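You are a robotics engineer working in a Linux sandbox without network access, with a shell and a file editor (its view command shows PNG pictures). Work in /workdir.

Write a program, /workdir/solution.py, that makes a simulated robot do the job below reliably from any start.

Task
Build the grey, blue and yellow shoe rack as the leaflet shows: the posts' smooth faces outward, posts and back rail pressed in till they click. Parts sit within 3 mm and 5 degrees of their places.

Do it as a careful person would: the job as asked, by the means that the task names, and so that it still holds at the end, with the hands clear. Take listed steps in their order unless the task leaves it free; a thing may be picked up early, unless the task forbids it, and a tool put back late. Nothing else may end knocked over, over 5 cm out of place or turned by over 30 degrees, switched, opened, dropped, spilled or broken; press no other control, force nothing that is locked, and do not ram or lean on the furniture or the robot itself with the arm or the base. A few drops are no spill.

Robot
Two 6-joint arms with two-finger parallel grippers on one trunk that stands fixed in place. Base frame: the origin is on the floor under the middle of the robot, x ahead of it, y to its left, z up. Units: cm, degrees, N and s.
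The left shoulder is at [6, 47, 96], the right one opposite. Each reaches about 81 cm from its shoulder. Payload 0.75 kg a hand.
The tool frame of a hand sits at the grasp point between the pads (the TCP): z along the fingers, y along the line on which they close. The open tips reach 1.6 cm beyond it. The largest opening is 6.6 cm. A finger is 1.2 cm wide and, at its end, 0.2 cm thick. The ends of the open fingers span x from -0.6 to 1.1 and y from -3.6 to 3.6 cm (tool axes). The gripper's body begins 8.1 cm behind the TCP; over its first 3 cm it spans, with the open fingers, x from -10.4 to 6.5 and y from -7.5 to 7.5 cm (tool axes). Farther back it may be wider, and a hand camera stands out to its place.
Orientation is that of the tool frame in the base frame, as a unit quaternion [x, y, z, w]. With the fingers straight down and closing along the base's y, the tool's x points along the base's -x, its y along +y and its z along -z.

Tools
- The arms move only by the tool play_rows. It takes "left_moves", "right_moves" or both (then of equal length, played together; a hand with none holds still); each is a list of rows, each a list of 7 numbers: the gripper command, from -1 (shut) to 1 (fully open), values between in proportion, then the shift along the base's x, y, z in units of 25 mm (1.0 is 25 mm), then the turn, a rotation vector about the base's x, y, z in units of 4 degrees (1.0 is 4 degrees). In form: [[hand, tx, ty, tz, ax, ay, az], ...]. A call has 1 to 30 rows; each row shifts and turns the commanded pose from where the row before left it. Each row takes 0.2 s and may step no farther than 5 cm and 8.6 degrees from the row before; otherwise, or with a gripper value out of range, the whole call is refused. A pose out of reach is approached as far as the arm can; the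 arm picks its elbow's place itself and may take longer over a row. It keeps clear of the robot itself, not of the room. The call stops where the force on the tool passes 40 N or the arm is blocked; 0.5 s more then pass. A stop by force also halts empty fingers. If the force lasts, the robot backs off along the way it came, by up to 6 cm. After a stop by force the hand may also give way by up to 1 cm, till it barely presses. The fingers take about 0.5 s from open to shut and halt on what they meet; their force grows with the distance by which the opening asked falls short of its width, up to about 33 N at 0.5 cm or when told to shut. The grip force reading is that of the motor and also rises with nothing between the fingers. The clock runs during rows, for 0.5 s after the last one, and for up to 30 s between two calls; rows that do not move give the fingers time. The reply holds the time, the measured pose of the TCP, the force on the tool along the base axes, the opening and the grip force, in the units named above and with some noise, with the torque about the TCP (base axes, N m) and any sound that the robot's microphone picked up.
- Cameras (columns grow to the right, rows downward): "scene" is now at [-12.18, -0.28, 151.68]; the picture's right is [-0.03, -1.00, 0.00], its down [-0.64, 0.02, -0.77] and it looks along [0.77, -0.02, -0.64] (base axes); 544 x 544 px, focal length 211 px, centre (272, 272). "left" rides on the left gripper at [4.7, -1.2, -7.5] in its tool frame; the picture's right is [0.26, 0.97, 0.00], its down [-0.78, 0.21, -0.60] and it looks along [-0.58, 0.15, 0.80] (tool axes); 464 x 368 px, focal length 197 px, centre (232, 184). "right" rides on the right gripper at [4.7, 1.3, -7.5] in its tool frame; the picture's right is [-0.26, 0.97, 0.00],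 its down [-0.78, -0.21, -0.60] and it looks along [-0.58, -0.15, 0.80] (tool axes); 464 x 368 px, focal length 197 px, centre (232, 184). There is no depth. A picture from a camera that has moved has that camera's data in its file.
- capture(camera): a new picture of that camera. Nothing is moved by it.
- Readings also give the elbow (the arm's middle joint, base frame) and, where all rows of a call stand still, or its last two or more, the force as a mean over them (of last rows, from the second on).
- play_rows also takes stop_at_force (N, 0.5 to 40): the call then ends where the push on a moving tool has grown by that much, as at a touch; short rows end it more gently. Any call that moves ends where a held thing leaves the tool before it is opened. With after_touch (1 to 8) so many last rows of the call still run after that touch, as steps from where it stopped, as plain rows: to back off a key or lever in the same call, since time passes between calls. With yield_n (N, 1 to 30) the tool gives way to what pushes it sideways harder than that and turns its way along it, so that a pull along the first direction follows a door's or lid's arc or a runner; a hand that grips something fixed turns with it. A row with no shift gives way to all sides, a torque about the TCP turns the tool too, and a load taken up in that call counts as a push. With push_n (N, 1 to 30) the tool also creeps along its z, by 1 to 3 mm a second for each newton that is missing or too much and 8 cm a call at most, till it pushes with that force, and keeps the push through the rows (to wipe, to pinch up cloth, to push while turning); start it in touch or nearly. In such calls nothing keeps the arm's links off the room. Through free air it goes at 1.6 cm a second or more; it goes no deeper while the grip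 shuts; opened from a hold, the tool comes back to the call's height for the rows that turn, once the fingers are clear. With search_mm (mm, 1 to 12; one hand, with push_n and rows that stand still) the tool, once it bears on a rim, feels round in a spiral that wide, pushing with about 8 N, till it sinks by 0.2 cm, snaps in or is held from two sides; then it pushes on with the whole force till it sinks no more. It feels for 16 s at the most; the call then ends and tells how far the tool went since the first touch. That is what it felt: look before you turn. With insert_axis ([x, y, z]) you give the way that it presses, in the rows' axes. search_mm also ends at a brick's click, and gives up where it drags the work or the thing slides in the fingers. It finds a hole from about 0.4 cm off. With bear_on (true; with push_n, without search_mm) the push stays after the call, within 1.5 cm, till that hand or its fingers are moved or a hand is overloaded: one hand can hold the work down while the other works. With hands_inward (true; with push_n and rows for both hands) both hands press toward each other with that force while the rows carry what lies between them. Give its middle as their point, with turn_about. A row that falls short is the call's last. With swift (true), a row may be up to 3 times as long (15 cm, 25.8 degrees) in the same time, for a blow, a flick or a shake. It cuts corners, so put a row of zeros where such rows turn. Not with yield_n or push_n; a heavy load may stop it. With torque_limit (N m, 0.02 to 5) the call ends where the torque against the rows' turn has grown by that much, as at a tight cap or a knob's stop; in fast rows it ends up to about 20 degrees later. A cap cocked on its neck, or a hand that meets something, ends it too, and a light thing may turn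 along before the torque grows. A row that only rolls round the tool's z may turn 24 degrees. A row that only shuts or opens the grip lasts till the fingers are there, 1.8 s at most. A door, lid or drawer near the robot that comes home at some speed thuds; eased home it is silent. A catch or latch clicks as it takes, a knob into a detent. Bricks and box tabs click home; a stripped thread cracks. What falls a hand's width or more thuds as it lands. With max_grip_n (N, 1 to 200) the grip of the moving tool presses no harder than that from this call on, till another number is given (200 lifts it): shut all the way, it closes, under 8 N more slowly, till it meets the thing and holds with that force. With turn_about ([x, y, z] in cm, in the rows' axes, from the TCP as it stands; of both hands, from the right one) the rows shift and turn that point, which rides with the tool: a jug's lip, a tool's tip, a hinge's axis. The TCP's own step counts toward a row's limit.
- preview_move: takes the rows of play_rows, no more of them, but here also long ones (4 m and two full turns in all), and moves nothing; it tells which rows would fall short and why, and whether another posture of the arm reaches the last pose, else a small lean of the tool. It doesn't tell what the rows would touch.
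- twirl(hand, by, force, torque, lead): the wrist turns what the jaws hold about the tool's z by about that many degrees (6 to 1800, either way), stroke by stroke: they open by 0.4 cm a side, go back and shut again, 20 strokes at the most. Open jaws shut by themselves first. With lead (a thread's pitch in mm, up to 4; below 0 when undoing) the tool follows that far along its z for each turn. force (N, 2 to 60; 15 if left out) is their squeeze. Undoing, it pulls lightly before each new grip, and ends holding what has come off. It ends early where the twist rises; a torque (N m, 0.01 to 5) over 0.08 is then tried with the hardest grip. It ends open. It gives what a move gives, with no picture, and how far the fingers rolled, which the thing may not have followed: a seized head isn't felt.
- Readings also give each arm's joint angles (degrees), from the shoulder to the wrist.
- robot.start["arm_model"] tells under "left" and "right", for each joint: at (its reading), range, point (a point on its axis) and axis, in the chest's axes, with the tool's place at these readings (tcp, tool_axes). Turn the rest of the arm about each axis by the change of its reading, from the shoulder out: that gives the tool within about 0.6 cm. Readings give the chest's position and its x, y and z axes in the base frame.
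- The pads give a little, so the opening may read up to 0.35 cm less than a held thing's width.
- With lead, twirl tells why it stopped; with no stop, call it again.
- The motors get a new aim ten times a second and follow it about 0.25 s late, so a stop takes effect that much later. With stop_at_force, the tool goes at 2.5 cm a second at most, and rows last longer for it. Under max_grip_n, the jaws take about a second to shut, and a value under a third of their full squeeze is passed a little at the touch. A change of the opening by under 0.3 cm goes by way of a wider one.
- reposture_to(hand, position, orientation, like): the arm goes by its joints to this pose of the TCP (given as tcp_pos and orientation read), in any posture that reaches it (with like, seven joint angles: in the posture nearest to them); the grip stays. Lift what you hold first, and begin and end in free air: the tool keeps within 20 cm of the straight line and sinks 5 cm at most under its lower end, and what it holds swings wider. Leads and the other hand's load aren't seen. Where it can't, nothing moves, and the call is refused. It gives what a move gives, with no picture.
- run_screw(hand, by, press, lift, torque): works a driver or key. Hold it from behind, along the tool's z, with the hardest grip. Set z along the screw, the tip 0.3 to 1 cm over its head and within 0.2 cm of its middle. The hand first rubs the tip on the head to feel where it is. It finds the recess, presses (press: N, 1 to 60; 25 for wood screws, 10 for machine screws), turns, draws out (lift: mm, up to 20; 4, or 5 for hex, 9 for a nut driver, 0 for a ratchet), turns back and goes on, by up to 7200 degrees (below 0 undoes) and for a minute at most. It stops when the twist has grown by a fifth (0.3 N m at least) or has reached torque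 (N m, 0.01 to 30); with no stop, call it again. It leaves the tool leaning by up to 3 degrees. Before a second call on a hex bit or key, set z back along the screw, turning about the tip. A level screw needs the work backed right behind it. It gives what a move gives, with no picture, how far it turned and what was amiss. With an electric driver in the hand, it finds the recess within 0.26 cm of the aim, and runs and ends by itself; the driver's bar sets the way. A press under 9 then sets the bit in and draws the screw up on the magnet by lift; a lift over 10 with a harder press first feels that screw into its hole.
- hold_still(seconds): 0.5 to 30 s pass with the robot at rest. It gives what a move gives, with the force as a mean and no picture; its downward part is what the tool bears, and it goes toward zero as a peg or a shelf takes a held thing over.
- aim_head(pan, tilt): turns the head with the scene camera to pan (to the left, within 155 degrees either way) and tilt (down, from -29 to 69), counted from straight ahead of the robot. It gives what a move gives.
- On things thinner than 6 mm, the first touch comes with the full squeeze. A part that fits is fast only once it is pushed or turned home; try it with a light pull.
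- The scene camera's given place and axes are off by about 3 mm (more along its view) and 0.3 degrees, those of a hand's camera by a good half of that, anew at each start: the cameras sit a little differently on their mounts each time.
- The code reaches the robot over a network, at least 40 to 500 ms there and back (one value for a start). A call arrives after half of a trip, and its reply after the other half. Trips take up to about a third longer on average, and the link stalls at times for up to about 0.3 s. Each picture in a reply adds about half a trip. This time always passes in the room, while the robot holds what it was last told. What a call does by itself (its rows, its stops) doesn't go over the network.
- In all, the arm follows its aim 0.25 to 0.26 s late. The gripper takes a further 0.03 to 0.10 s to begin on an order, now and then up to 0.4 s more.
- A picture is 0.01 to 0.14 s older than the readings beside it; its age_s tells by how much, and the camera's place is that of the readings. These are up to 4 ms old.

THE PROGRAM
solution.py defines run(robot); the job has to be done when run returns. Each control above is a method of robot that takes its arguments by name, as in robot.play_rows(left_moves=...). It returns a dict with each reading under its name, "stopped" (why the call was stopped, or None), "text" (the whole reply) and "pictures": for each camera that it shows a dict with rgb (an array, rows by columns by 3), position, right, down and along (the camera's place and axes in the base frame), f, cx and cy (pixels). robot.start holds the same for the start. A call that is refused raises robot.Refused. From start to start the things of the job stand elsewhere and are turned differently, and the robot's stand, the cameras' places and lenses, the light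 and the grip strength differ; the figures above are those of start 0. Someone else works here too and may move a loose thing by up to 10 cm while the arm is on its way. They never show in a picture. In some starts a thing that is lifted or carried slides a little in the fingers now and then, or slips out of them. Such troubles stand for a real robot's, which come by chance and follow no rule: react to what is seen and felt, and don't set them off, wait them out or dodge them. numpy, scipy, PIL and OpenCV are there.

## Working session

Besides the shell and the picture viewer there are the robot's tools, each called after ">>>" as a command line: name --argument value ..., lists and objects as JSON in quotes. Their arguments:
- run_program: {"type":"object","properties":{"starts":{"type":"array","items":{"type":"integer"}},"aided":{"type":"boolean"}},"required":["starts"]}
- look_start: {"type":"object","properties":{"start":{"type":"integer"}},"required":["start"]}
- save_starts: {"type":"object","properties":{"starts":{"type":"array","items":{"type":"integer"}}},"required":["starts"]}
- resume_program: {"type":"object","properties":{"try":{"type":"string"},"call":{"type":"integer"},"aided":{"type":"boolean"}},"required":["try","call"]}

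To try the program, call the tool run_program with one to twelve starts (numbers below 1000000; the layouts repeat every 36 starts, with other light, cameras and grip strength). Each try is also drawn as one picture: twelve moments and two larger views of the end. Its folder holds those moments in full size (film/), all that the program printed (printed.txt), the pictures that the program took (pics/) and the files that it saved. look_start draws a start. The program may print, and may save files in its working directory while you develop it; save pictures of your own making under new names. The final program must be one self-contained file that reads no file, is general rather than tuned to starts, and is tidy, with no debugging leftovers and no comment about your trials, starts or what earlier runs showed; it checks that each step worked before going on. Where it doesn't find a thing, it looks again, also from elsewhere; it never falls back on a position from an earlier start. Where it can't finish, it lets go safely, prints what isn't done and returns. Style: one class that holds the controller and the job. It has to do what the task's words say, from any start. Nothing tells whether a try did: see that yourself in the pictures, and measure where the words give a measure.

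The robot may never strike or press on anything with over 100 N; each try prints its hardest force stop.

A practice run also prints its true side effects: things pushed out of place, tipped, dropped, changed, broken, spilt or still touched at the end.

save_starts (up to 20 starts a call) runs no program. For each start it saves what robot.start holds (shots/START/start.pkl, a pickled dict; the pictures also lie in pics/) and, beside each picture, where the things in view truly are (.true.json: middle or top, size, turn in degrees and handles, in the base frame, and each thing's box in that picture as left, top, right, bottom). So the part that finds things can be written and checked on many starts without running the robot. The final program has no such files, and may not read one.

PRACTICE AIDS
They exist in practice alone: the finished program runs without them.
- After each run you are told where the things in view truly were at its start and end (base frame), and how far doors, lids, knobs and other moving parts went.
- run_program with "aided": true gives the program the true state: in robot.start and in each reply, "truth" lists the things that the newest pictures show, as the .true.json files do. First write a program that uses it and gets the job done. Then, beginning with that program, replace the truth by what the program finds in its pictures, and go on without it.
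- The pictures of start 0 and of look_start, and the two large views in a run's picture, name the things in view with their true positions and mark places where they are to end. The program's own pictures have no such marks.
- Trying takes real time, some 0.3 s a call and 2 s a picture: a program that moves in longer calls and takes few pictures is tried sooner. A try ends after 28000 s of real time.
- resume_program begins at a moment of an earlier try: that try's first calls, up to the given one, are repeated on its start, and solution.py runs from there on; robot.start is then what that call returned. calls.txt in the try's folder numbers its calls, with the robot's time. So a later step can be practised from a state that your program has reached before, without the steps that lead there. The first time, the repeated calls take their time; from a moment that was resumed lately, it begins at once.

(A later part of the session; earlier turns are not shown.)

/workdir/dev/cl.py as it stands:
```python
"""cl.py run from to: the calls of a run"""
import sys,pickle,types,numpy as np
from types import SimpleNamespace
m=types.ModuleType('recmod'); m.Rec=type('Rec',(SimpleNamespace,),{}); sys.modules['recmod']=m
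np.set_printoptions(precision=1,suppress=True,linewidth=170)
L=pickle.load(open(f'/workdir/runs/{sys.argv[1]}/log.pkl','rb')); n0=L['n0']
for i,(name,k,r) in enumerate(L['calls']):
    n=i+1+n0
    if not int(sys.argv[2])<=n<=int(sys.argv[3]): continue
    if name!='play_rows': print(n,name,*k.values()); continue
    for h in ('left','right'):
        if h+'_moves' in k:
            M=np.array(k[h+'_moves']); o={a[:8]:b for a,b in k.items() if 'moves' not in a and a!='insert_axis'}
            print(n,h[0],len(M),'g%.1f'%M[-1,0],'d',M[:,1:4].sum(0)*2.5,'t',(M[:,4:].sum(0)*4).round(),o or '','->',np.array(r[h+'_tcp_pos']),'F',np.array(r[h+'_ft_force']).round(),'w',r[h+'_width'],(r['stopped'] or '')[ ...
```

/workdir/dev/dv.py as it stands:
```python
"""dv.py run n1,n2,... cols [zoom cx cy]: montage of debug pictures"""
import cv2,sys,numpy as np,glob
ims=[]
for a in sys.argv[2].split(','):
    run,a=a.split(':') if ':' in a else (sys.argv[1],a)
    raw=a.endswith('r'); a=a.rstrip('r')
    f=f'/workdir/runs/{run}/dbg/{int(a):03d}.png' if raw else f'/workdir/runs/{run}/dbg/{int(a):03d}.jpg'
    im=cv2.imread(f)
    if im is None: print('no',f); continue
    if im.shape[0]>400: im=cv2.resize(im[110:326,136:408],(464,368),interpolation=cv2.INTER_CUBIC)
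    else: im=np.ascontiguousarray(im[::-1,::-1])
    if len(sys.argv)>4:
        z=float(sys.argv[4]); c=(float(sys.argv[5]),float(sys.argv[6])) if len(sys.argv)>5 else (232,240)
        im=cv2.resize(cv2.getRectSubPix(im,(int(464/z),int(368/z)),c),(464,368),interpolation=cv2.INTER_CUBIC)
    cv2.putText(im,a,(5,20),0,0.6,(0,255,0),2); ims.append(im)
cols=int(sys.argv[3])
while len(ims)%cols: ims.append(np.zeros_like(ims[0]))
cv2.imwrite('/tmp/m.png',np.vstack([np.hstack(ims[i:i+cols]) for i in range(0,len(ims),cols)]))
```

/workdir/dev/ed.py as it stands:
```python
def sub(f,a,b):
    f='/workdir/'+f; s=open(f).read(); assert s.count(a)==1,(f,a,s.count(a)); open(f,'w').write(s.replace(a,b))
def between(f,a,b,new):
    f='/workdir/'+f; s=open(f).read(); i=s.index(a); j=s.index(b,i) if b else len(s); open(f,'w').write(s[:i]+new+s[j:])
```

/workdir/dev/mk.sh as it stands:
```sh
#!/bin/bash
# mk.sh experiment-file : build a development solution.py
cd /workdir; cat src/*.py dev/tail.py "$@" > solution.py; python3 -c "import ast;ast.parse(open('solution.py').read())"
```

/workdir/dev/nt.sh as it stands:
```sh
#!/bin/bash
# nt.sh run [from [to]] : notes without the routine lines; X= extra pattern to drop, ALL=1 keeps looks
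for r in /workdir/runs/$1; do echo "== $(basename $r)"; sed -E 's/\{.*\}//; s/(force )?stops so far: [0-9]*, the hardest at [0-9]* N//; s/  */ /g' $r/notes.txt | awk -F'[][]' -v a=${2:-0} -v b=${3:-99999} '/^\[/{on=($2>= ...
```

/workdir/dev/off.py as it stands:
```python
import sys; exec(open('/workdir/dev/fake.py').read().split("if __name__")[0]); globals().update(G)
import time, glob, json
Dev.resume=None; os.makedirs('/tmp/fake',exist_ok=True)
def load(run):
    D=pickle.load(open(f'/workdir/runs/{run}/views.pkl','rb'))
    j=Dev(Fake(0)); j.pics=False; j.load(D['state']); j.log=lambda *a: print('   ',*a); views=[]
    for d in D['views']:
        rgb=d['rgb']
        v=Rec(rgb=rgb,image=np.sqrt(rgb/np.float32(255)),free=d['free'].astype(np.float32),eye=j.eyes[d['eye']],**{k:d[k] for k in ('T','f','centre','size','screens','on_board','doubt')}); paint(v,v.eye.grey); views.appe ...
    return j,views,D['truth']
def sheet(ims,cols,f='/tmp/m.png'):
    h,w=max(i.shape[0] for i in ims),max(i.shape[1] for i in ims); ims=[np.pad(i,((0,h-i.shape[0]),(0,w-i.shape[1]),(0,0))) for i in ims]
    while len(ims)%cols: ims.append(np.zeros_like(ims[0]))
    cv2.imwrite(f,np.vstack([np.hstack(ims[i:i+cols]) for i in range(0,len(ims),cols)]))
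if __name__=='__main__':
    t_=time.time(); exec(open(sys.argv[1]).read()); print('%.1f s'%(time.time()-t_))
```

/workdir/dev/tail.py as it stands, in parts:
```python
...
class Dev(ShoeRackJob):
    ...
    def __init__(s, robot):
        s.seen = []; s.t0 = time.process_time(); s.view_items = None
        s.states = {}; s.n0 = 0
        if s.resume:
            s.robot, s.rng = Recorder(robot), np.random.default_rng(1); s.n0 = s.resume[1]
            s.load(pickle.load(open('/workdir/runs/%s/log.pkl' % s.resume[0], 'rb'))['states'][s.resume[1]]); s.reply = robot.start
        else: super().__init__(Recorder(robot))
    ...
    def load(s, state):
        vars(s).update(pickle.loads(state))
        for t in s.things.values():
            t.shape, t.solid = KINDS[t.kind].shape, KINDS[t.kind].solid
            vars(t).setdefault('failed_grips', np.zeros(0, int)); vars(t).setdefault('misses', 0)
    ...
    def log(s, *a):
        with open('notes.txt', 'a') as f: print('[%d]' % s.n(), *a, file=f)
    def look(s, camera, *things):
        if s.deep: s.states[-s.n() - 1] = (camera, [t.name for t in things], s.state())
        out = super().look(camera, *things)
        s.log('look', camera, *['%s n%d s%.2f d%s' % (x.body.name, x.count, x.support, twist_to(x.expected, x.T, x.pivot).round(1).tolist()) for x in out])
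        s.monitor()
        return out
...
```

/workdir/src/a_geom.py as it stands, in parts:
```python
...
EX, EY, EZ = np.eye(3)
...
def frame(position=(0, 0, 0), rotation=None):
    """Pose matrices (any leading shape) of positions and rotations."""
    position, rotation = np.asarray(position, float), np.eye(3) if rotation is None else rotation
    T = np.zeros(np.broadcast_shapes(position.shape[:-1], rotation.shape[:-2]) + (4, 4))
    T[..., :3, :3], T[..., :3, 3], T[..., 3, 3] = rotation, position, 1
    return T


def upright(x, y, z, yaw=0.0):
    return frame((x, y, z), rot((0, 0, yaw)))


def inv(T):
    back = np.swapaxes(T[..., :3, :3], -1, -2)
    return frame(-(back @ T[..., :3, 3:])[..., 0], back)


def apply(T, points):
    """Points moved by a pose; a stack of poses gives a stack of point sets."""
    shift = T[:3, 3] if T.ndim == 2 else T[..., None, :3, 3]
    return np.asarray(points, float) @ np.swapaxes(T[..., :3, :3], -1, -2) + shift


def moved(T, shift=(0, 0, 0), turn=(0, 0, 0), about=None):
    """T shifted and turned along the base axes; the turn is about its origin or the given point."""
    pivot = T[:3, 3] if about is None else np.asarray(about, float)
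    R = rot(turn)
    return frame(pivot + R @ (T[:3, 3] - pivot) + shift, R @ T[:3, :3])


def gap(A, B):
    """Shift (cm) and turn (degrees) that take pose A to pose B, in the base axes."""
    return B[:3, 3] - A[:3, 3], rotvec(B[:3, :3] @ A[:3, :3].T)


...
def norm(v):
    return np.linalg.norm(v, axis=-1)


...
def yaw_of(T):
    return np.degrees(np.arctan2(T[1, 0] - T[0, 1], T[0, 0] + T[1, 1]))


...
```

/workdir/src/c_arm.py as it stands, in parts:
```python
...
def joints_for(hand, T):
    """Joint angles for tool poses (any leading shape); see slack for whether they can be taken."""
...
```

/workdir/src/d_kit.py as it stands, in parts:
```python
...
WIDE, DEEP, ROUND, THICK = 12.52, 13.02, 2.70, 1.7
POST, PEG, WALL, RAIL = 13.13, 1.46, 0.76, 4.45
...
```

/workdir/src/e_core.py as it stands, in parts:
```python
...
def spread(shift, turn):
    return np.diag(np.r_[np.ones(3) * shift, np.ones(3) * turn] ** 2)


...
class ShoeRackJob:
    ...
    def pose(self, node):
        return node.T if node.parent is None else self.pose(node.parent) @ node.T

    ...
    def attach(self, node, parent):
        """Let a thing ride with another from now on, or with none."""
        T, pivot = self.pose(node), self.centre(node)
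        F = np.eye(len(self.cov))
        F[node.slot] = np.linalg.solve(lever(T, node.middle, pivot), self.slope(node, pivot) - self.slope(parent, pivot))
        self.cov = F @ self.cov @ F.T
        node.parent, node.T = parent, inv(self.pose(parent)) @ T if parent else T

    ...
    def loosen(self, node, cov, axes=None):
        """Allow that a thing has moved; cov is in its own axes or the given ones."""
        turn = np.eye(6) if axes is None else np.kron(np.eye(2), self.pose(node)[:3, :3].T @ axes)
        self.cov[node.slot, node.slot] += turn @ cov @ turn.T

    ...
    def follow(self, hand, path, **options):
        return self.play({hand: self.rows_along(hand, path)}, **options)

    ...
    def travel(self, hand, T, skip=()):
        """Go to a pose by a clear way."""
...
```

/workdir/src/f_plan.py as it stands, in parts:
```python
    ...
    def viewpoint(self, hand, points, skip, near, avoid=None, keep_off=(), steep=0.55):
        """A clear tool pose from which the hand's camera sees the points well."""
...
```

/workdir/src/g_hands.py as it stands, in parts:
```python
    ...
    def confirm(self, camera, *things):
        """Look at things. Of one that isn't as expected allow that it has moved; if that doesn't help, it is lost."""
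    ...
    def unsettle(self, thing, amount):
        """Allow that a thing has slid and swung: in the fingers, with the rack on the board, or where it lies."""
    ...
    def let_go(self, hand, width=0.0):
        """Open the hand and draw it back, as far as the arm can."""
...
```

```bash
cd /workdir && for s in 0 1 4 14 12 21 2; do echo == $s; grep -E "MARK lay|spiral|released|TROUBLE|take .* shelf" runs/030_start$s/notes.txt 2>/dev/null | cut -c1-150 | head -16; done
```

```text
== 0
[291] MARK lay blue shelf
[296] take left blue shelf [  1.5 -11.4  -0.8] [0. 1. 0.] 1.7 at [51. 39. 99.] [ 0.  0. -1.]
[308] take right blue shelf [-10.9   1.5  -0.8] [ 0.9 -0.4  0. ] 1.7 at [43. -8. 98.] [ 0.2  1.  -0.1]
[330] spiral [0.06 0.12 0.04 0.11] [-0.07  0.04]
[333] released [0.07 0.1  0.05 0.08] [-0.06  0.04]
[548] MARK lay yellow shelf
[553] take right yellow shelf [  1.5 -11.4  -0.8] [0. 1. 0.] 1.7 at [ 50. -42.  99.] [-0. -0. -1.]
[565] take left yellow shelf [-1.5 11.4 -0.8] [-0. -1.  0.] 1.7 at [ 44.  13. 114.] [ 0.2 -1.  -0.1]
[589] spiral [-0.07  0.02 -0.03  0.07] [-0.08 -0.13]
[592] released [-0.13 -0.08 -0.08 -0.02] [-0.08 -0.11]
== 1
[161] TROUBLE the grey shelf has been moved
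[281] MARK lay blue shelf
[285] take left blue shelf [  1.5 -11.4  -0.8] [0. 1. 0.] 1.7 at [48. 44. 99.] [-0.  0. -1.]
[297] take right blue shelf [-1.5 11.4 -0.8] [ 0.7 -0.7  0. ] 1.7 at [ 48.  -5. 104.] [0.3 0.9 0.1]
[319] spiral [-0.06 -0.07 -0.05 -0.06] [ 0.2  -0.06]
[322] released [-0.04 -0.   -0.05 -0.01] [ 0.22 -0.07]
[514] MARK lay yellow shelf
[518] take right yellow shelf [  1.5 -11.4  -0.8] [0. 1. 0.] 1.7 at [ 48. -38.  99.] [-0. -0. -1.]
[527] take left yellow shelf [-1.5 11.4 -0.8] [-0. -1.  0.] 1.7 at [ 47.  11. 115.] [-0.  -1.  -0.1]
[550] spiral [-0.02  0.03  0.16  0.21] [-0.11 -0.21]
[553] released [-0.05 -0.03  0.08  0.1 ] [-0.23 -0.01]
== 4
[176] TROUBLE the grey corner post 2 has shifted in the fingers
[335] MARK lay blue shelf
[339] take left blue shelf [  1.5 -11.4  -0.8] [0. 1. 0.] 1.7 at [50. 44. 99.] [ 0.  0. -1.]
[350] take right blue shelf [-10.9   1.5  -0.8] [ 0.9 -0.4  0. ] 1.7 at [ 37.   8. 101.] [0.8 0.6 0. ]
[372] spiral [0.05 0.05 0.01 0.01] [-0.03  0.12]
[375] released [ 0.03  0.04 -0.02 -0.  ] [-0.08  0.11]
[518] TROUBLE no way for the right arm
[569] MARK lay yellow shelf
[573] take right yellow shelf [  1.5 -11.4  -0.8] [0. 1. 0.] 1.7 at [ 48. -37.  99.] [ 0. -0. -1.]
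[584] take left yellow shelf [-1.5 11.4 -0.8] [-0. -1.  0.] 1.7 at [ 50.  19. 113.] [-0.2 -1.   0.1]
[609] spiral [-0.13 -0.06 -0.04  0.04] [-0.07 -0.09]
[612] released [-0.1  -0.06 -0.06 -0.02] [-0.06  0.24]
== 14
[231] MARK lay blue shelf
[236] take left blue shelf [  1.5 -11.4  -0.8] [0. 1. 0.] 1.7 at [ 44.  41. 100.] [ 0.  0. -1.]
[249] take right blue shelf [-10.9   5.   -0.8] [ 0.9 -0.4  0. ] 1.7 at [ 37. -11. 101.] [ 0.8  0.6 -0.1]
[272] spiral [ 0.01 -0.    0.02  0.01] [-0.08 -0.  ]
[275] released [0.02 0.05 0.01 0.04] [-0.09 -0.01]
[440] MARK lay yellow shelf
[444] take right yellow shelf [  1.5 -11.4  -0.8] [0. 1. 0.] 1.7 at [ 46. -41.  99.] [ 0. -0. -1.]
[454] take left yellow shelf [-1.5 11.4 -0.8] [-0. -1.  0.] 1.7 at [ 48.  17. 122.] [ 0.1 -1.  -0.2]
[476] spiral [-0.01 -0.06  0.1   0.04] [-0.07 -0.02]
[479] released [ 0.01 -0.04  0.08  0.02] [-0.05 -0.01]
== 12
[314] MARK lay blue shelf
[318] take left blue shelf [  1.5 -11.4  -0.8] [0. 1. 0.] 1.7 at [43. 41. 99.] [-0.  0. -1.]
[330] take right blue shelf [-10.9   5.   -0.8] [ 0.9 -0.4  0. ] 1.7 at [ 33.  -4. 100.] [0.9 0.4 0.1]
[352] spiral [-0.09 -0.07 -0.04 -0.01] [ 0.05 -0.05]
[355] released [-0.02  0.04 -0.01  0.04] [-0.03 -0.08]
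[549] MARK lay yellow shelf
[553] take right yellow shelf [  1.5 -11.4  -0.8] [0. 1. 0.] 1.7 at [ 46. -40.  99.] [ 0. -0. -1.]
[566] take left yellow shelf [-1.5 11.4 -0.8] [-0. -1.  0.] 1.7 at [ 45.  16. 115.] [ 0.  -1.   0.2]
[590] spiral [0.12 0.19 0.99 1.06] [-0.03  0.2 ]
[600] spiral [0.06 0.09 1.03 1.06] [-0.03  0.04]
[610] spiral [0.06 0.16 0.93 1.03] [-0.02  0.1 ]
[620] spiral [0.06 0.25 1.04 1.24] [-0.04  0.08]
[630] spiral [0.06 0.2  0.96 1.1 ] [0.04 0.11]
[640] spiral [0.11 0.09 1.1  1.09] [0.06 0.24]
[641] TROUBLE the yellow shelf does not drop over the tabs
[643] MARK lay yellow shelf
== 21
[278] MARK lay blue shelf
[282] take left blue shelf [  1.5 -11.4  -0.8] [0. 1. 0.] 1.7 at [ 43.  38. 100.] [ 0.  0. -1.]
[294] take right blue shelf [-10.9   1.5  -0.8] [ 0.9 -0.4  0. ] 1.7 at [ 36. -10. 103.] [ 0.3  1.  -0.1]
[315] spiral [ 0.09  0.02  0.03 -0.05] [ 0.02 -0.07]
[318] released [ 0.07  0.   -0.   -0.08] [-0.01 -0.07]
[472] MARK lay yellow shelf
[476] take right yellow shelf [  1.5 -11.4  -0.8] [0. 1. 0.] 1.7 at [ 43. -43.  99.] [ 0. -0. -1.]
[486] take left yellow shelf [-1.5 11.4 -0.8] [-0. -1.  0.] 1.7 at [ 38.   6. 112.] [ 0.2 -1.   0.1]
[509] spiral [0.05 0.67 0.7  1.35] [-0.08  0.04]
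[519] spiral [0.07 0.59 0.81 1.36] [-0.04 -0.03]
[529] spiral [0.04 0.44 0.98 1.41] [0.06 0.13]
[540] spiral [0.14 0.68 0.84 1.41] [-0.04  0.08]
[551] spiral [0.07 0.63 0.84 1.44] [-0.01  0.15]
[561] spiral [0.08 0.64 0.79 1.38] [-0.03 -0.08]
[562] TROUBLE the yellow shelf does not drop over the tabs
[564] MARK lay yellow shelf
== 2
[60] TROUBLE the grey shelf has been moved
[317] MARK lay blue shelf
[321] take left blue shelf [  1.5 -11.4  -0.8] [0. 1. 0.] 1.7 at [48. 36. 99.] [ 0.  0. -1.]
[335] take right blue shelf [-10.9   1.5  -0.8] [ 0.9 -0.4  0. ] 1.7 at [ 41.   0. 100.] [0.8 0.6 0. ]
[357] spiral [ 0.1  -0.01  0.1  -0.02] [-0.1   0.14]
[360] released [ 0.05 -0.08  0.05 -0.08] [-0.07  0.08]
[370] TROUBLE the right hand has missed the blue corner post 1
[581] MARK lay yellow shelf
[585] take right yellow shelf [  1.5 -11.4  -0.8] [0. 1. 0.] 1.7 at [ 47. -45.  99.] [ 0. -0. -1.]
[596] take left yellow shelf [-1.5 11.4 -0.8] [-0. -1.  0.] 1.7 at [ 48.  10. 111.] [-0.2 -1.   0. ]
[618] spiral [-0.    0.04  0.98  1.03] [-0.03  0.09]
[625] TROUBLE the grey shelf has been moved
[628] MARK lay yellow shelf
[642] spiral [0.09 0.17 1.05 1.14] [-0.01 -0.16]
[653] spiral [0.1  0.06 1.09 1.04] [-0.05  0.01]
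[665] TROUBLE the grey shelf has been moved
```

```bash
cd /workdir && python3 - <<'E'
exec(open('/workdir/dev/ed.py').read())
sub('dev/tail.py',"""            s.load(pickle.load(open('/workdir/runs/%s/log.pkl' % s.resume[0], 'rb'))['states'][s.resume[1]]); s.reply = robot.start""",
"""            st = pickle.load(open('/workdir/runs/%s/log.pkl' % s.resume[0], 'rb'))['states']; s.load(st[s.n0] if s.n0 in st else st[-s.n0 - 1][2]); s.reply = robot.start""")
E
ALL=1 dev/nt.sh 030_start12 578 592; python3 dev/cl.py 030_start12 584 592; ls runs/030_start12 runs/030_start12/dbg | head -20; python3 dev/dv.py 030_start12 586,590 2
```

```text
== 030_start12
[581] look right blue shelf n58 s0.99 d[0.1, -0.0, 0.0, 0.0, -0.1, -0.1] yellow shelf n314 s0.81 d[0.0, 0.5, 0.1, -0.3, 0.3, 1.3]
[585] look right blue shelf n44 s0.93 d[-0.0, -0.0, -0.0, -0.0, 0.0, 0.0] yellow shelf n232 s0.88 d[0.0, -0.1, 0.0, -0.0, 0.2, 0.1
[590] look right blue shelf n40 s0.97 d[-0.0, -0.0, -0.0, -0.0, -0.0, 0.0] yellow shelf n266 s0.92 d[-0.1, 0.0, 0.4, 1.0, -1.5, 0.
[590] spiral [0.12 0.19 0.99 1.06] [-0.03 0.2 ]
584 r 24 g1.0 d [-19.2   7.7  -0.2] t [ -23.   55. -110.]  -> [ 32.5 -10.7 114.9] F [6. 6. 5.] w 6.58  
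585 capture right
586 l 3 g-1.0 d [-0.2 -0.  -1.7] t [1. 1. 1.]  -> [ 32.9  -2.8 106.7] F [ 1. -2. -0.] w 1.66  
587 l 3 g-1.0 d [-0.4 -0.4 -0.1] t [ 0. -1. -1.]  -> [ 32.8  -3.  106.2] F [-0. 10. -0.] w 1.66  
588 l 4 g-1.0 d [-0.   0.2  0.8] t [-2.  0. -0.]  -> [ 32.8  -3.1 106.1] F [ 1. -7. -3.] w 1.67  
589 l 29 g-1.0 d [ 0.  -0.1 -0.9] t [1. 0. 0.] {'push_n': 2} -> [ 32.7  -3.  104.9] F [ 0. -0.  6.] w 1.67  
590 capture right
591 l 4 g-1.0 d [-0.   0.1  2.7] t [-1. -0. -0.]  -> [ 32.6  -3.  105. ] F [ 0. -1. -5.] w 1.67  
592 l 4 g-1.0 d [0.7 0.2 2. ] t [-0.  2.  0.]  -> [ 32.9  -3.1 106.5] F [ 0. -1. -5.] w 1.67  
runs/030_start12:
calls.txt
dbg
film
film.png
log.pkl
notes.txt
pics
printed.txt
solution.py

runs/030_start12/dbg:
006.jpg
006.png
009.jpg
009.png
011.jpg
011.png
013.jpg
013.png
no /workdir/runs/030_start12/dbg/586.jpg[ WARN:0@0.026] global loadsave.cpp:275 findDecoder imread_('/workdir/runs/030_start12/dbg/586.jpg'): can't open/read file: check file path/integrity
```

View /tmp/m.png

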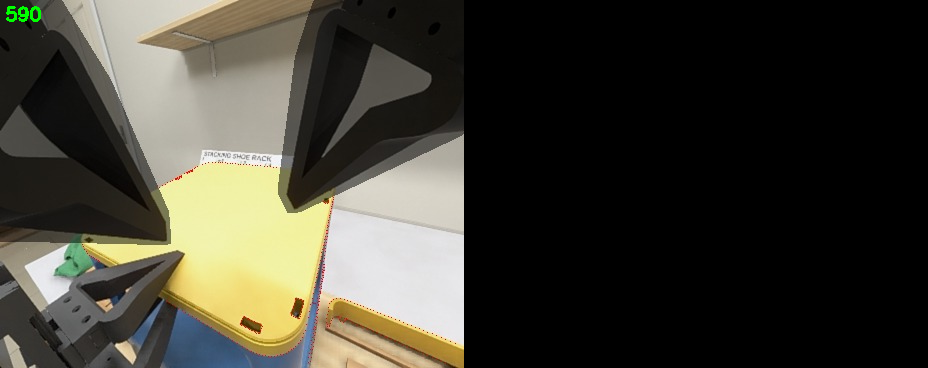

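```bash
cd /workdir && cat > dev/x13.py <<'E'
class Exp(Dev):
    resume = ('030_start12', 589)
    def go(s):
        shelf, below = s.things['yellow shelf'], s.things['blue shelf']
        place = lambda x, y, z: s.pose(below) @ frame((x, y, POST + THICK + z))
        tabs = np.array([(11.4, 11.9, 0), (-11.4, 11.9, 0), (12.1, -5.5, 0), (-12.1, -5.5, 0)])
        rep = lambda w: s.log(w, apply(inv(place(0, 0, 0)) @ s.pose(shelf), tabs)[:, 2], (inv(place(0, 0, 0)) @ s.pose(shelf))[:2, 3], yaw_of(inv(place(0, 0, 0)) @ s.pose(shelf)), s.reply['left_wrist_torque'], s.reply['left_ft_force'])
        s.confirm('right', below, shelf); rep('start')
        s.attach(shelf, below); s.let_go('left'); s.loosen(shelf, spread(0.4, 2)); s.look('right', below, shelf); rep('released')
        for k in range(3):
            pts = apply(place(0, 0, -2), tabs[2:3] if k == 0 else tabs[3:])
            s.travel('right' if k else 'left', s.viewpoint('right' if k else 'left', pts, [shelf.name], 14, steep=0.05))
            s.look('right' if k else 'left', below, shelf); rep('view')
E
dev/mk.sh dev/x13.py
```

```text
(no output)
```

>>> resume_program --try "030_start12" --call 589 --aided true

```text
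start 12: the program ran to its end; ended at 1565 s after 12 calls; force stops 0; side effects: none; picture: runs/031_start12/film.png
truly, at the start (base frame, cm): grey rack shelf middle [47.8, 3.9, 75.7], turned -173.0 degrees; grey corner post middle [37.7, -16.2, 76.9], turned 94.0 degrees; grey corner post middle [36.1, -29.9, 83.1], turned -88.0 degrees; grey side post middle [35.4, 20.9, 83.1], turned -88.0 degrees; grey side post middle [35.1, 29.9, 83.1], turned -88.0 degrees; blue rack shelf middle [41.2, 40.2, 88.0], turned 2.0 degrees; blue corner post middle [47.6, -21.3, 83.3], turned -88.0 degrees; blue corner post middle [45.0, -29.8, 78.5], turned -28.0 degrees; blue side post middle [46.4, 21.3, 83.1], turned -88.0 degrees; blue side post middle [46.1, 30.3, 83.1], turned -88.0 degrees; yellow rack shelf middle [44.0, -40.7, 88.0], turned 2.0 degrees; yellow back rail middle [57.7, -26.2, 77.9], turned -88.0 degrees; rack parts board middle [46.6, -0.1, 76.9], turned -88.0 degrees; green football shirt middle [39.6, 54.7, 77.0], its own corners (two of the hem, then the upper outer ends) [[36.1, 55.8, 74.1], [37.1, 61.6, 74.2], [35.2, 57.9, 76.3], [43.1, 54.7, 74.1]], the middle of its top edge [43.0, 61.0, 74.2], 21% lying open
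truly, at the end (base frame, cm): grey rack shelf middle [43.8, -0.6, 75.7], turned 95.0 degrees; grey corner post middle [32.3, 8.8, 83.1], turned 95.0 degrees; grey corner post middle [33.9, -11.7, 83.1], turned -176.0 degrees; grey side post middle [48.2, 11.9, 83.1], turned 95.0 degrees; grey side post middle [50.2, -12.3, 83.1], turned -85.0 degrees; blue rack shelf middle [43.8, -0.6, 90.5], turned 95.0 degrees; blue corner post middle [33.9, -11.7, 97.9], turned -176.0 degrees; blue corner post middle [32.3, 8.8, 97.9], turned 95.0 degrees; blue side post middle [50.2, -12.3, 97.9], turned -87.0 degrees; blue side post middle [48.3, 11.9, 97.9], turned 95.0 degrees; yellow rack shelf middle [43.8, -0.6, 106.0], turned 94.0 degrees; yellow back rail middle [57.7, -26.2, 77.9], turned -88.0 degrees; rack parts board middle [46.6, -0.1, 76.9], turned -88.0 degrees; shoe rack leaflet middle [82.4, 22.6, 87.3], turned -88.0 degrees
cpu 4 s, 601 calls, time 1565
```

```bash
cd /workdir && ALL=1 W=200 dev/nt.sh 031_start12; ls runs/031_start12/dbg; python3 dev/dv.py 031_start12 $(ls runs/031_start12/dbg | grep jpg | sed 's/.jpg//' | tail -4 | paste -sd,) 2
```

```text
== 031_start12
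[590] look right blue shelf n40 s0.97 d[-0.0, -0.0, 0.0, -0.0, -0.0, 0.1] yellow shelf n267 s0.90 d[-0.1, 0.1, 0.4, 1.0, -1.4, 0.4]
[590] start [0.11 0.18 0.97 1.04] [-0.03 0.17] -0.3315885787374601 [0.32, -0.1, 0.03] [1.3, -0.9, 6.0]
[593] look right blue shelf n45 s1.00 d[-0.0, -0.0, -0.0, -0.0, -0.0, 0.0] yellow shelf n298 s0.94 d[-0.0, -0.0, 0.0, -0.2, 0.1, 0.0]
[593] released [0.12 0.27 0.93 1.09] [-0.02 0.14] -0.38435161394318074 [0.1, -0.07, -0.15] [0.9, -6.3, -0.2]
[597] look left blue shelf n95 s0.86 d[-0.0, -0.0, 0.0, 0.0, -0.1, -0.2] yellow shelf n247 s0.91 d[0.0, 0.0, 0.0, -0.2, -0.3, -0.0]
[597] view [0.03 0.26 0.91 1.15] [-0.02 0.08] -0.39024468940274987 [0.12, 0.1, -0.03] [7.2, -3.8, 2.6]
[599] look right blue shelf n117 s0.77 d[-0.0, -0.0, -0.0, 0.1, -0.0, 0.0] yellow shelf n159 s0.93 d[0.0, -0.0, -0.0, 0.1, -0.1, 0.0]
[599] view [0.01 0.23 0.9 1.13] [-0.03 0.05] -0.25571444340135974 [0.09, 0.11, -0.03] [5.8, -3.4, 1.4]
[601] look right blue shelf n107 s0.77 d[-0.0, -0.0, 0.0, 0.0, -0.0, 0.0] yellow shelf n158 s0.94 d[0.0, -0.0, -0.0, 0.0, -0.1, -0.0]
[601] view [0. 0.22 0.89 1.12] [-0.03 0.04] -0.251556869616318 [0.09, 0.06, -0.01] [4.7, -2.4, 0.7]
590.jpg
590.png
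593.jpg
593.png
597.jpg
597.png
599.jpg
599.png
601.jpg
601.png
```

View /tmp/m.png

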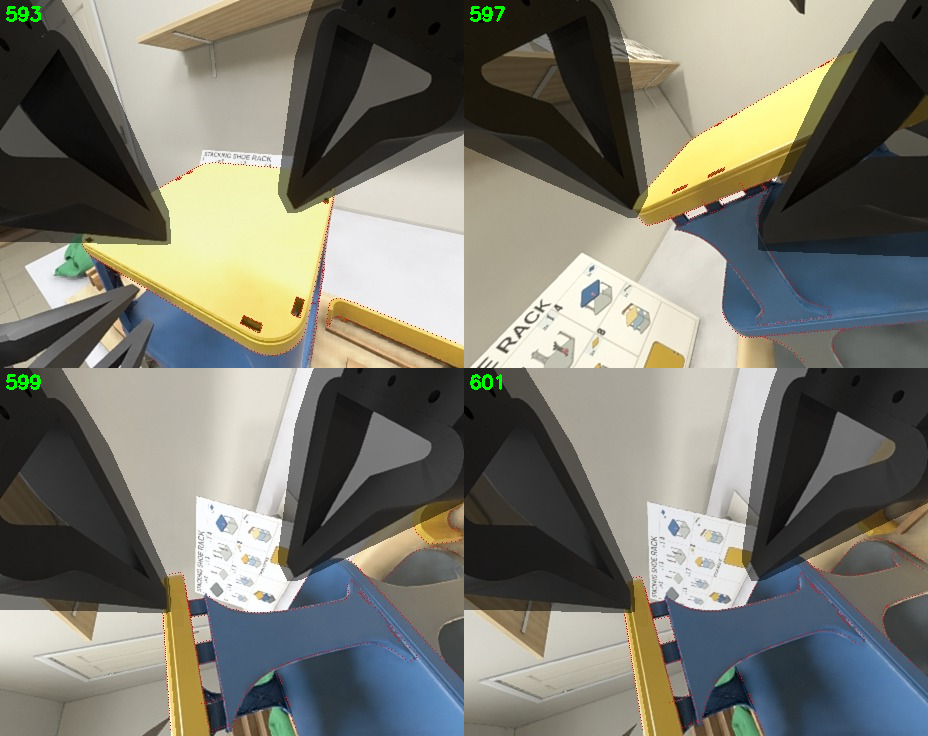

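```bash
cd /workdir && cat > /tmp/u.py <<'E'
exec(open('/workdir/dev/plan.py').read().split("if __name__=='__main__':\n    t_=time.time(); exec(sys")[0])
import glob
best=[]
for r in glob.glob('/workdir/runs/030_start*'):
    L=pickle.load(open(r+'/log.pkl','rb'))
    for e in L['seen']:
        for s in e['sights']:
            if s['name'] in('blue shelf','yellow shelf') and s['support']>.6:
                eye=apply(inv(s['T']),e['T'][:3,3])
                for site in ((12.1,-5.5,-1.7),(-12.1,-5.5,-1.7)):
                    X=apply(inv(e['T'])@s['T'],site); d=eye-site
                    if eye[2]<-6 and X[2]>5 and abs(X[0]/X[2])<.9 and abs(X[1]/X[2])<.7: best.append((norm(d)/(-d[2]/norm(d))**2,r[-7:],e['n'],e['cam'],d.round(),(X[:2]/X[2]*197+(232,184)).round()))
best.sort(key=lambda b:b[0])
for b in best[:10]: print(b)
E
python3 /tmp/u.py
```

```text
(np.float64(19.974636114184992), 'start21', 221, 'left', array([ -4.,  -6., -13.]), array([404., 198.]))
(np.float64(25.744939155094805), 'start11', 29, 'right', array([  4.,  -9., -13.]), array([325., 184.]))
(np.float64(27.873687028200045), 'start19', 547, 'right', array([  0.,  -9., -22.]), array([239., 311.]))
(np.float64(29.432928249440007), 'start19', 507, 'right', array([  6.,  -6., -24.]), array([ 57., 156.]))
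(np.float64(30.979039095749556), '_start2', 22, 'right', array([  6.,  -9., -11.]), array([346., 142.]))
(np.float64(31.187221123406882), '_start1', 21, 'right', array([  6., -10., -17.]), array([213., 176.]))
(np.float64(31.9392266411595), 'start19', 468, 'right', array([ -1.,  -7., -29.]), array([ 57., 145.]))
(np.float64(32.51997506370893), 'start19', 541, 'right', array([ -9.,  -6., -25.]), array([166., 308.]))
(np.float64(33.5974138726249), 'start19', 583, 'right', array([ -8.,  -7., -28.]), array([164., 278.]))
(np.float64(36.23280095362656), '_start0', 23, 'right', array([ -8., -11., -24.]), array([145., 236.]))
```

```bash
cd /workdir && python3 - <<'E'
import cv2,numpy as np
ims=[]
for r,n in (('030_start21',221),('030_start11',29),('030_start19',547),('030_start1',21)):
    im=cv2.imread('runs/%s/dbg/%03d.png'%(r,n)); im=(255*(im/255.)**.7).astype(np.uint8); ims.append(cv2.resize(im,None,fx=1.3,fy=1.3,interpolation=cv2.INTER_CUBIC))
cv2.imwrite('/tmp/m.png',np.vstack([np.hstack(ims[:2]),np.hstack(ims[2:])]))
E
```

```text
(no output)
```

View /tmp/m.png

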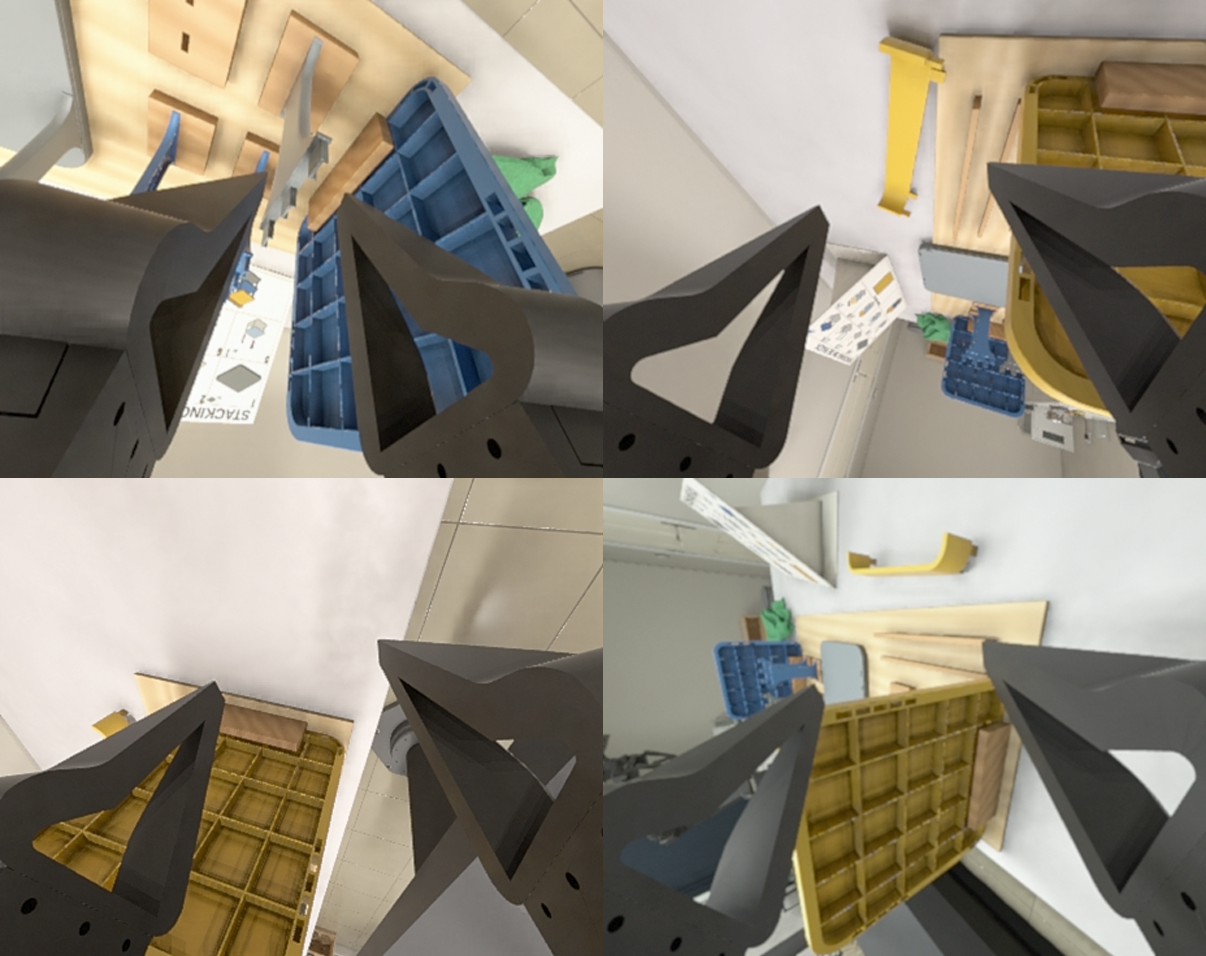

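```bash
cd /workdir && cat > /tmp/u.py <<'E'
exec(open('/workdir/dev/plan.py').read().split("if __name__=='__main__':\n    t_=time.time(); exec(sys")[0])
for st in (0,1,4,14,12,21,2):
    L=pickle.load(open('/workdir/runs/030_start%d/log.pkl'%st,'rb'))
    marks=[int(l[1:].split(']')[0]) for l in open('/workdir/runs/030_start%d/notes.txt'%st) if 'spiral' in l]
    for m in marks[:2]:
        tr={}
        for name,k,r in L['calls'][m-45:m-2]:
            for t in r.get('truth') or []:
                if 'centre' in t: tr[t['name'],tuple(np.round(np.array(t['centre'])/4))]=t
        col='grey' if m==marks[0] else 'blue'
        g=[t for t in tr.values() if t['name']==col+' rack shelf' and t.get('tilt',0)<3 and t['centre'][2]<91][-1]
        B=upright(*g['centre'],g['yaw']); out=[]
        for t in tr.values():
            if t['name'].startswith(col) and 'post' in t['name']:
                c=apply(inv(B),t['centre']); out.append('%s%+.1f,%+.1f y%+.0f t%s'%(t['name'][5],c[0],c[1],(t['yaw']-g['yaw']+45)%90-45,t.get('tilt')))
        print(st,col,' | '.join(sorted(out)))
print(t)
E
python3 /tmp/u.py
```

```text
0 grey c+10.2,+10.8 y-2 t0 | c-10.3,+10.7 y+0 t0 | s+11.6,-5.8 y+0 t0 | s+12.1,-5.4 y+0 t0 | s-12.2,-5.4 y+1 t0
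0 blue c+10.2,+10.8 y+0 t0 | c-10.4,+10.7 y-2 t0 | s+12.1,-5.5 y+0 t0 | s-12.1,-5.4 y+0 t0
1 grey c+10.3,+10.8 y+1 t0 | c-10.2,+10.9 y+0 t0 | s+11.5,-5.7 y+0 t0 | s+12.1,-5.4 y-1 t0 | s-10.9,-4.0 y-2 t15 | s-12.2,-5.4 y-1 t0
1 blue c+10.2,+10.8 y-1 t0 | c-10.3,+10.7 y+1 t0 | s+12.1,-5.4 y+1 t0 | s-10.8,-4.3 y-1 t14 | s-12.1,-5.5 y-1 t0
4 grey c+10.4,+10.7 y+1 t0 | c-10.3,+10.8 y-1 t0 | s+12.1,-5.5 y-1 t0 | s-11.1,-4.0 y-1 t16 | s-11.3,-4.7 y-1 t15 | s-12.2,-5.4 y+0 t0
4 blue c+10.4,+10.7 y+3 t0 | c-10.3,+10.8 y+0 t0 | s+12.1,-5.5 y+0 t0 | s-11.0,-4.2 y-1 t14 | s-12.1,-5.3 y+0 t0
14 grey c+10.4,+10.7 y-1 t0 | c-10.2,+10.9 y+0 t0 | s+12.1,-5.5 y+0 t0 | s-12.2,-5.3 y+0 t0
14 blue c+10.2,+10.9 y-1 t0 | c-10.4,+10.7 y-1 t0 | s+12.2,-5.4 y+0 t0 | s-10.7,-4.1 y+0 t15 | s-12.1,-5.5 y+2 t0
12 grey c+10.4,+10.6 y+1 t0 | c-10.3,+10.8 y-1 t0 | c-10.5,+10.7 y-2 t0 | s+12.1,-5.5 y+0 t0 | s-11.1,-4.1 y-1 t15 | s-12.2,-5.4 y+0 t0
12 blue c+10.4,+10.6 y+0 t0 | c-10.2,+10.7 y-1 t0 | c-10.2,+10.8 y-1 t0 | s+12.2,-5.5 y+0 t0 | s-12.1,-5.4 y-2 t0
21 grey c+10.4,+10.7 y+0 t0 | c-10.2,+10.8 y+0 t0 | s+12.1,-5.5 y-1 t0 | s-12.1,-5.3 y+1 t0
21 blue c+10.3,+10.8 y+1 t0 | c-10.3,+10.8 y+1 t0 | s+12.1,-5.4 y-1 t0 | s-11.0,-3.8 y+1 t14 | s-12.1,-5.3 y+2 t0
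2 grey c+10.2,+10.8 y-1 t0 | c+9.9,+10.8 y-1 t0 | c-10.2,+10.8 y+1 t0 | c-10.6,+10.9 y+1 t0 | s+12.2,-5.4 y-1 t0 | s-11.2,-4.1 y-2 t14 | s-12.1,-5.5 y-1 t0
2 blue c+10.2,+10.9 y+0 t0 | c-10.3,+10.7 y+1 t0 | s+12.2,-5.3 y-1 t0 | s-10.6,-4.4 y-2 t14 | s-12.0,-5.5 y-1 t0
{'name': 'yellow rack shelf', 'centre': [48.6, -1.9, 106.7], 'size': [25.2, 26.2, 1.7], 'yaw': 78.0, 'tilt': 0, 'foot_top_z': [105.8, 107.6]}
```

```bash
cd /workdir && cat > dev/x13.py <<'E'
class Exp(Dev):
    resume = ('030_start12', 589)
    def go(s):
        shelf, below = s.things['yellow shelf'], s.things['blue shelf']; arm = shelf.parent
        place = lambda x, y, z: s.pose(below) @ frame((x, y, POST + THICK + z))
        tabs = np.array([(11.4, 11.9, 0), (-11.4, 11.9, 0), (12.1, -5.5, 0), (-12.1, -5.5, 0)])
        hs = lambda: apply(inv(place(0, 0, 0)) @ s.pose(shelf), tabs)[:, 2]
        rep = lambda w: s.log(w, hs(), (inv(place(0, 0, 0)) @ s.pose(shelf))[:2, 3], '%.2f %.2f' % (yaw_of(inv(place(0, 0, 0)) @ s.pose(shelf)), yaw_of(s.pose(below))), s.reply['left_wrist_torque'], s.reply['left_ft_force'])
        s.confirm('right', below, shelf); rep('start')
        for size in (0, 1.0, 2.0, 3.0):
            h = hs(); pivot = apply(s.pose(shelf), tabs[h < h.min() + 0.3].mean(0))
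            level = gap(s.pose(shelf), place(0, 0, 0))[1] * (1, 1, 0)
            poses = [moved(arm.T, turn=level * min(k / 4, 1) + size * np.sin(k * np.pi / 6) * EZ, about=pivot) for k in range(1, 25)]
            s.follow(arm.name, joints_for(arm.name, np.array(poses)), push_n=2, insert_axis=[0, 0, -1])
            s.unsettle(shelf, 0.6); s.unsettle(below, 0.4); s.confirm('right', below, shelf); rep('rock %.1f' % size)
            if hs().max() < .45: break
E
dev/mk.sh dev/x13.py
```

```text
(no output)
```

>>> resume_program --try "030_start12" --call 589 --aided true

```text
start 12: the program ran to its end; ended at 1566 s after 9 calls; force stops 0; side effects: gr shelf2 is still touched; picture: runs/032_start12/film.png
truly, at the start (base frame, cm): grey rack shelf middle [47.8, 3.9, 75.7], turned -173.0 degrees; grey corner post middle [37.7, -16.2, 76.9], turned 94.0 degrees; grey corner post middle [36.1, -29.9, 83.1], turned -88.0 degrees; grey side post middle [35.4, 20.9, 83.1], turned -88.0 degrees; grey side post middle [35.1, 29.9, 83.1], turned -88.0 degrees; blue rack shelf middle [41.2, 40.2, 88.0], turned 2.0 degrees; blue corner post middle [47.6, -21.3, 83.3], turned -88.0 degrees; blue corner post middle [45.0, -29.8, 78.5], turned -28.0 degrees; blue side post middle [46.4, 21.3, 83.1], turned -88.0 degrees; blue side post middle [46.1, 30.3, 83.1], turned -88.0 degrees; yellow rack shelf middle [44.0, -40.7, 88.0], turned 2.0 degrees; yellow back rail middle [57.7, -26.2, 77.9], turned -88.0 degrees; rack parts board middle [46.6, -0.1, 76.9], turned -88.0 degrees; green football shirt middle [39.6, 54.7, 77.0], its own corners (two of the hem, then the upper outer ends) [[36.1, 55.8, 74.1], [37.1, 61.6, 74.2], [35.2, 57.9,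 76.3], [43.1, 54.7, 74.1]], the middle of its top edge [43.0, 61.0, 74.2], 21% lying open
truly, at the end (base frame, cm): grey rack shelf middle [43.8, -0.7, 75.7], turned 94.0 degrees; grey corner post middle [33.7, -11.7, 83.1], turned -177.0 degrees; grey side post middle [50.0, -12.4, 83.1], turned -85.0 degrees; blue rack shelf middle [43.8, -0.7, 90.5], turned 94.0 degrees; blue corner post middle [33.8, -11.8, 97.9], turned -176.0 degrees; blue corner post middle [32.2, 8.8, 97.9], turned 95.0 degrees; blue side post middle [50.1, -12.4, 97.9], turned -88.0 degrees; yellow rack shelf middle [43.8, -0.7, 105.9], turned 94.0 degrees; yellow back rail middle [57.7, -26.2, 77.9], turned -88.0 degrees; rack parts board middle [46.6, -0.1, 76.9], turned -88.0 degrees
cpu 2 s, 598 calls, time 1565
```

```bash
cd /workdir; W=200 dev/nt.sh 032_start12
```

```text
== 032_start12
[590] start [0.11 0.18 0.97 1.05] [-0.01 0.18] -0.25 94.99 [0.32, -0.1, 0.03] [1.3, -0.9, 6.0]
[592] rock 0.0 [0.19 0.26 0.95 1.01] [0.01 0.18] -0.20 94.93 [0.2, -0.49, -0.11] [0.9, 0.4, 3.5]
[594] rock 1.0 [0.28 0.32 0.98 1.01] [-0.01 0.19] -0.42 94.93 [-0.03, -0.47, -0.15] [0.1, 7.9, 3.0]
[596] rock 2.0 [0.24 0.57 0.73 1.09] [-0. 0.15] -0.63 95.14 [0.0, -0.46, -0.37] [0.2, 9.6, 3.8]
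[598] rock 3.0 [0.24 0.78 0.56 1.13] [0.01 0.09] -0.87 95.26 [-0.16, -0.93, -0.44] [-0.9, 9.2, 3.1]
```

```bash
cd /workdir && cat > /tmp/u.py <<'E'
exec(open('/workdir/dev/plan.py').read().split("if __name__=='__main__':\n    t_=time.time(); exec(sys")[0])
from itertools import groupby
for st in (0,4,14,12,21,2):
    L=pickle.load(open('/workdir/runs/030_start%d/log.pkl'%st,'rb')); H={}
    marks=[int(l[1:].split(']')[0]) for l in open('/workdir/runs/030_start%d/notes.txt'%st) if 'spiral' in l]
    for n,(name,k,r) in enumerate(L['calls']):
        tr=[t for t in r.get('truth') or [] if 'centre' in t]
        g=[t for t in tr if t['name'] in('grey rack shelf','blue rack shelf') and t.get('tilt',0)<1 and (t['centre'][2]<76 or abs(t['centre'][2]-90.5)<.2)]
        if not g: continue
        g=g[0]; B=upright(*g['centre'][:2],75.7,g['yaw'])
        for t in tr:
            if 'side post' in t['name'] and t.get('tilt')==0:
                c=apply(inv(B),t['centre'])
                if abs(abs(c[0])-12.14)<.4 and abs(c[1]+5.5)<.4 and min(abs(c[2]-7.4),abs(c[2]-22.2))<.15: H.setdefault(t['name'][:4]+'+-'[c[0]<0],[]).append((n,(t['yaw']-g['yaw']+45)%90-45))
    print(st,marks[:2])
    for k,v in sorted(H.items()):
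        m=marks[k[0]=='b']; a=[y for n,y in v if n<m-2]; b=[y for n,y in v if n>=m-2]
        print('   ',k,'before %.1f (%d) after %.1f (%d)'%(np.mean(a) if a else 9,len(a),np.mean(b) if b else 9,len(b)))
E
python3 /tmp/u.py 2>&1 | tail -32
```

```text
Traceback (most recent call last):
  File "/tmp/u.py", line 14, in <module>
    if abs(abs(c[0])-12.14)<.4 and abs(c[1]+5.5)<.4 and min(abs(c[2]-7.4),abs(c[2]-22.2))<.15: H.setdefault(t['name'][:4]+'+-'[c[0]<0],[]).append((n,(t['yaw']-g['yaw']+45)%90-45))
                                                                                                                          ~~~~^^^^^^^^
TypeError: string indices must be integers, not 'numpy.bool'
```

```bash
cd /workdir && sed -i "s/'+-'\[c\[0\]<0\]/'+-'[int(c[0]<0)]/" /tmp/u.py && python3 /tmp/u.py 2>&1 | tail -32
```

```text
0 [330, 589]
    blue+ before -0.0 (111) after -0.6 (45)
    blue- before 0.0 (43) after 0.0 (45)
    grey+ before -0.2 (98) after -0.4 (304)
    grey- before 1.0 (41) after 0.6 (304)
4 [372, 609]
    blue+ before 0.0 (110) after 0.8 (71)
    blue- before 0.0 (42) after 0.6 (71)
    grey+ before -0.4 (106) after -0.4 (308)
    grey- before 0.0 (39) after 0.1 (308)
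14 [272, 476]
    blue+ before -0.0 (104) after 0.0 (93)
    blue- before 2.0 (38) after 2.0 (57)
    grey+ before 0.0 (108) after 0.0 (297)
    grey- before 0.0 (43) after 0.0 (297)
12 [352, 590]
    blue+ before 0.1 (114) after 0.2 (664)
    blue- before -2.0 (43) after -2.0 (664)
    grey+ before 0.6 (107) after 0.7 (907)
    grey- before 0.0 (40) after 0.6 (907)
21 [315, 509]
    blue+ before -1.0 (100) after -1.2 (663)
    blue- before 2.0 (39) after 2.0 (663)
    grey+ before -1.0 (101) after -0.9 (857)
    grey- before 1.0 (39) after 1.1 (857)
2 [357, 618]
    blue+ before -2.0 (111) after -1.8 (516)
    blue- before -2.0 (39) after -1.1 (516)
    grey+ before -1.0 (107) after -1.2 (272)
    grey- before -1.0 (42) after -0.8 (487)
```

```bash
cd /workdir && ALL=1 W=170 dev/nt.sh 030_start12 520 550 | grep -v "play"; python3 dev/cl.py 030_start12 538 549
```

```text
== 030_start12
[522] look right blue side post 1 n215 s0.79 d[0.1, -0.1, 0.1, 1.1, 0.7, -0.5]
[522] take right blue side post 1 [-0.4 0. 8. ] [ 0. 0.6 -0.8] 0.8 at [ 46. -6. 118.] [-0. 1. 0.]
[530] width 0.64
[530] MARK press blue side post 1
[535] look left blue shelf n174 s0.94 d[-0.0, -0.0, -0.0, -0.0, 0.0, -0.0] blue side post 1 n47 s0.75 d[0.0, -0.0, 0.0, 0.9, -1.3, -1.3]
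[535] TRUTH blue side post 1 known right off [-0. -0.2 -1.5] tilt 15
[538] look left blue shelf n157 s0.88 d[0.0, 0.0, -0.0, 0.0, -0.0, -0.1] blue side post 1 n144 s0.30 d[-0.0, 0.0, 0.0, 0.1, 0.5, -0.0]
[539] look left blue shelf n157 s0.90 d[-0.0, 0.0, -0.0, 0.0, -0.0, -0.1] blue side post 1 n126 s0.66 d[0.0, -0.1, -1.1, -3.0, 1.5, 4.3]
[542] landed 0 [-0.13 0.25 0. ]
[543] stroke [0.15 0.41 0.25]
[544] stroke [0.01 0.04 0.17]
[545] stroke [-0.02 -0.19 -0.44]
[549] look left blue shelf n129 s0.88 d[-0.1, 0.0, -0.0, 0.0, 0.0, -0.2] blue side post 1 n152 s0.87 d[-0.0, -0.0, 0.0, 0.0, -0.0, -0.1]
[549] TRUTH blue side post 1 known None off [-0.1 -0. 0. ] tilt 0
[549] MARK lay yellow shelf
538 capture left
539 capture left
540 r 4 g-1.0 d [-0.9  0.1  1. ] t [ 3. -2. -4.]  -> [ 49.1 -11.1 102.4] F [2. 3. 1.] w 0.64  
541 r 3 g-1.0 d [ 0.6 -0.5  0. ] t [ 1. -0. -1.]  -> [ 49.2 -11.1 102.4] F [ 1.  3. -0.] w 0.64  
542 r 5 g-1.0 d [ 0.1 -0.1 -0.7] t [-0. -0. -0.]  -> [ 49.3 -11.2 102.3] F [3. 4. 2.] w 0.64  
543 r 7 g-1.0 d [-0.9  0.6  0.2] t [-0. -0.  0.] {'push_n': 3} -> [ 49.1 -11.2 102.3] F [5. 6. 5.] w 0.64  
544 r 7 g-1.0 d [-0.4  0.2 -0. ] t [ 0. -0. -0.] {'push_n': 3} -> [ 48.7 -11.  102.2] F [5. 5. 5.] w 0.64  
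545 r 7 g-1.0 d [-0.4  0.3  0. ] t [ 0. -0. -0.] {'push_n': 3} -> [ 48.5 -11.  101.6] F [4. 2. 5.] w 0.65  
546 r 23 g-1.0 d [ 2.5 -1.6 -0.7] t [ 9. 12.  1.] {'push_n': 3} -> [ 50.5 -12.3 100.8] F [-7. -7.  6.] w 0.67  snap
547 r 2 g-0.1 d [0. 0. 0.] t [0. 0. 0.]  -> [ 50.5 -12.3 100.8] F [ 3.  2. -0.] w 2.85  
548 r 6 g-0.1 d [-3.2 -0.1  4.2] t [ 0. -0.  1.]  -> [ 47.3 -12.2 102.5] F [7. 7. 1.] w 2.85  
549 capture left
```

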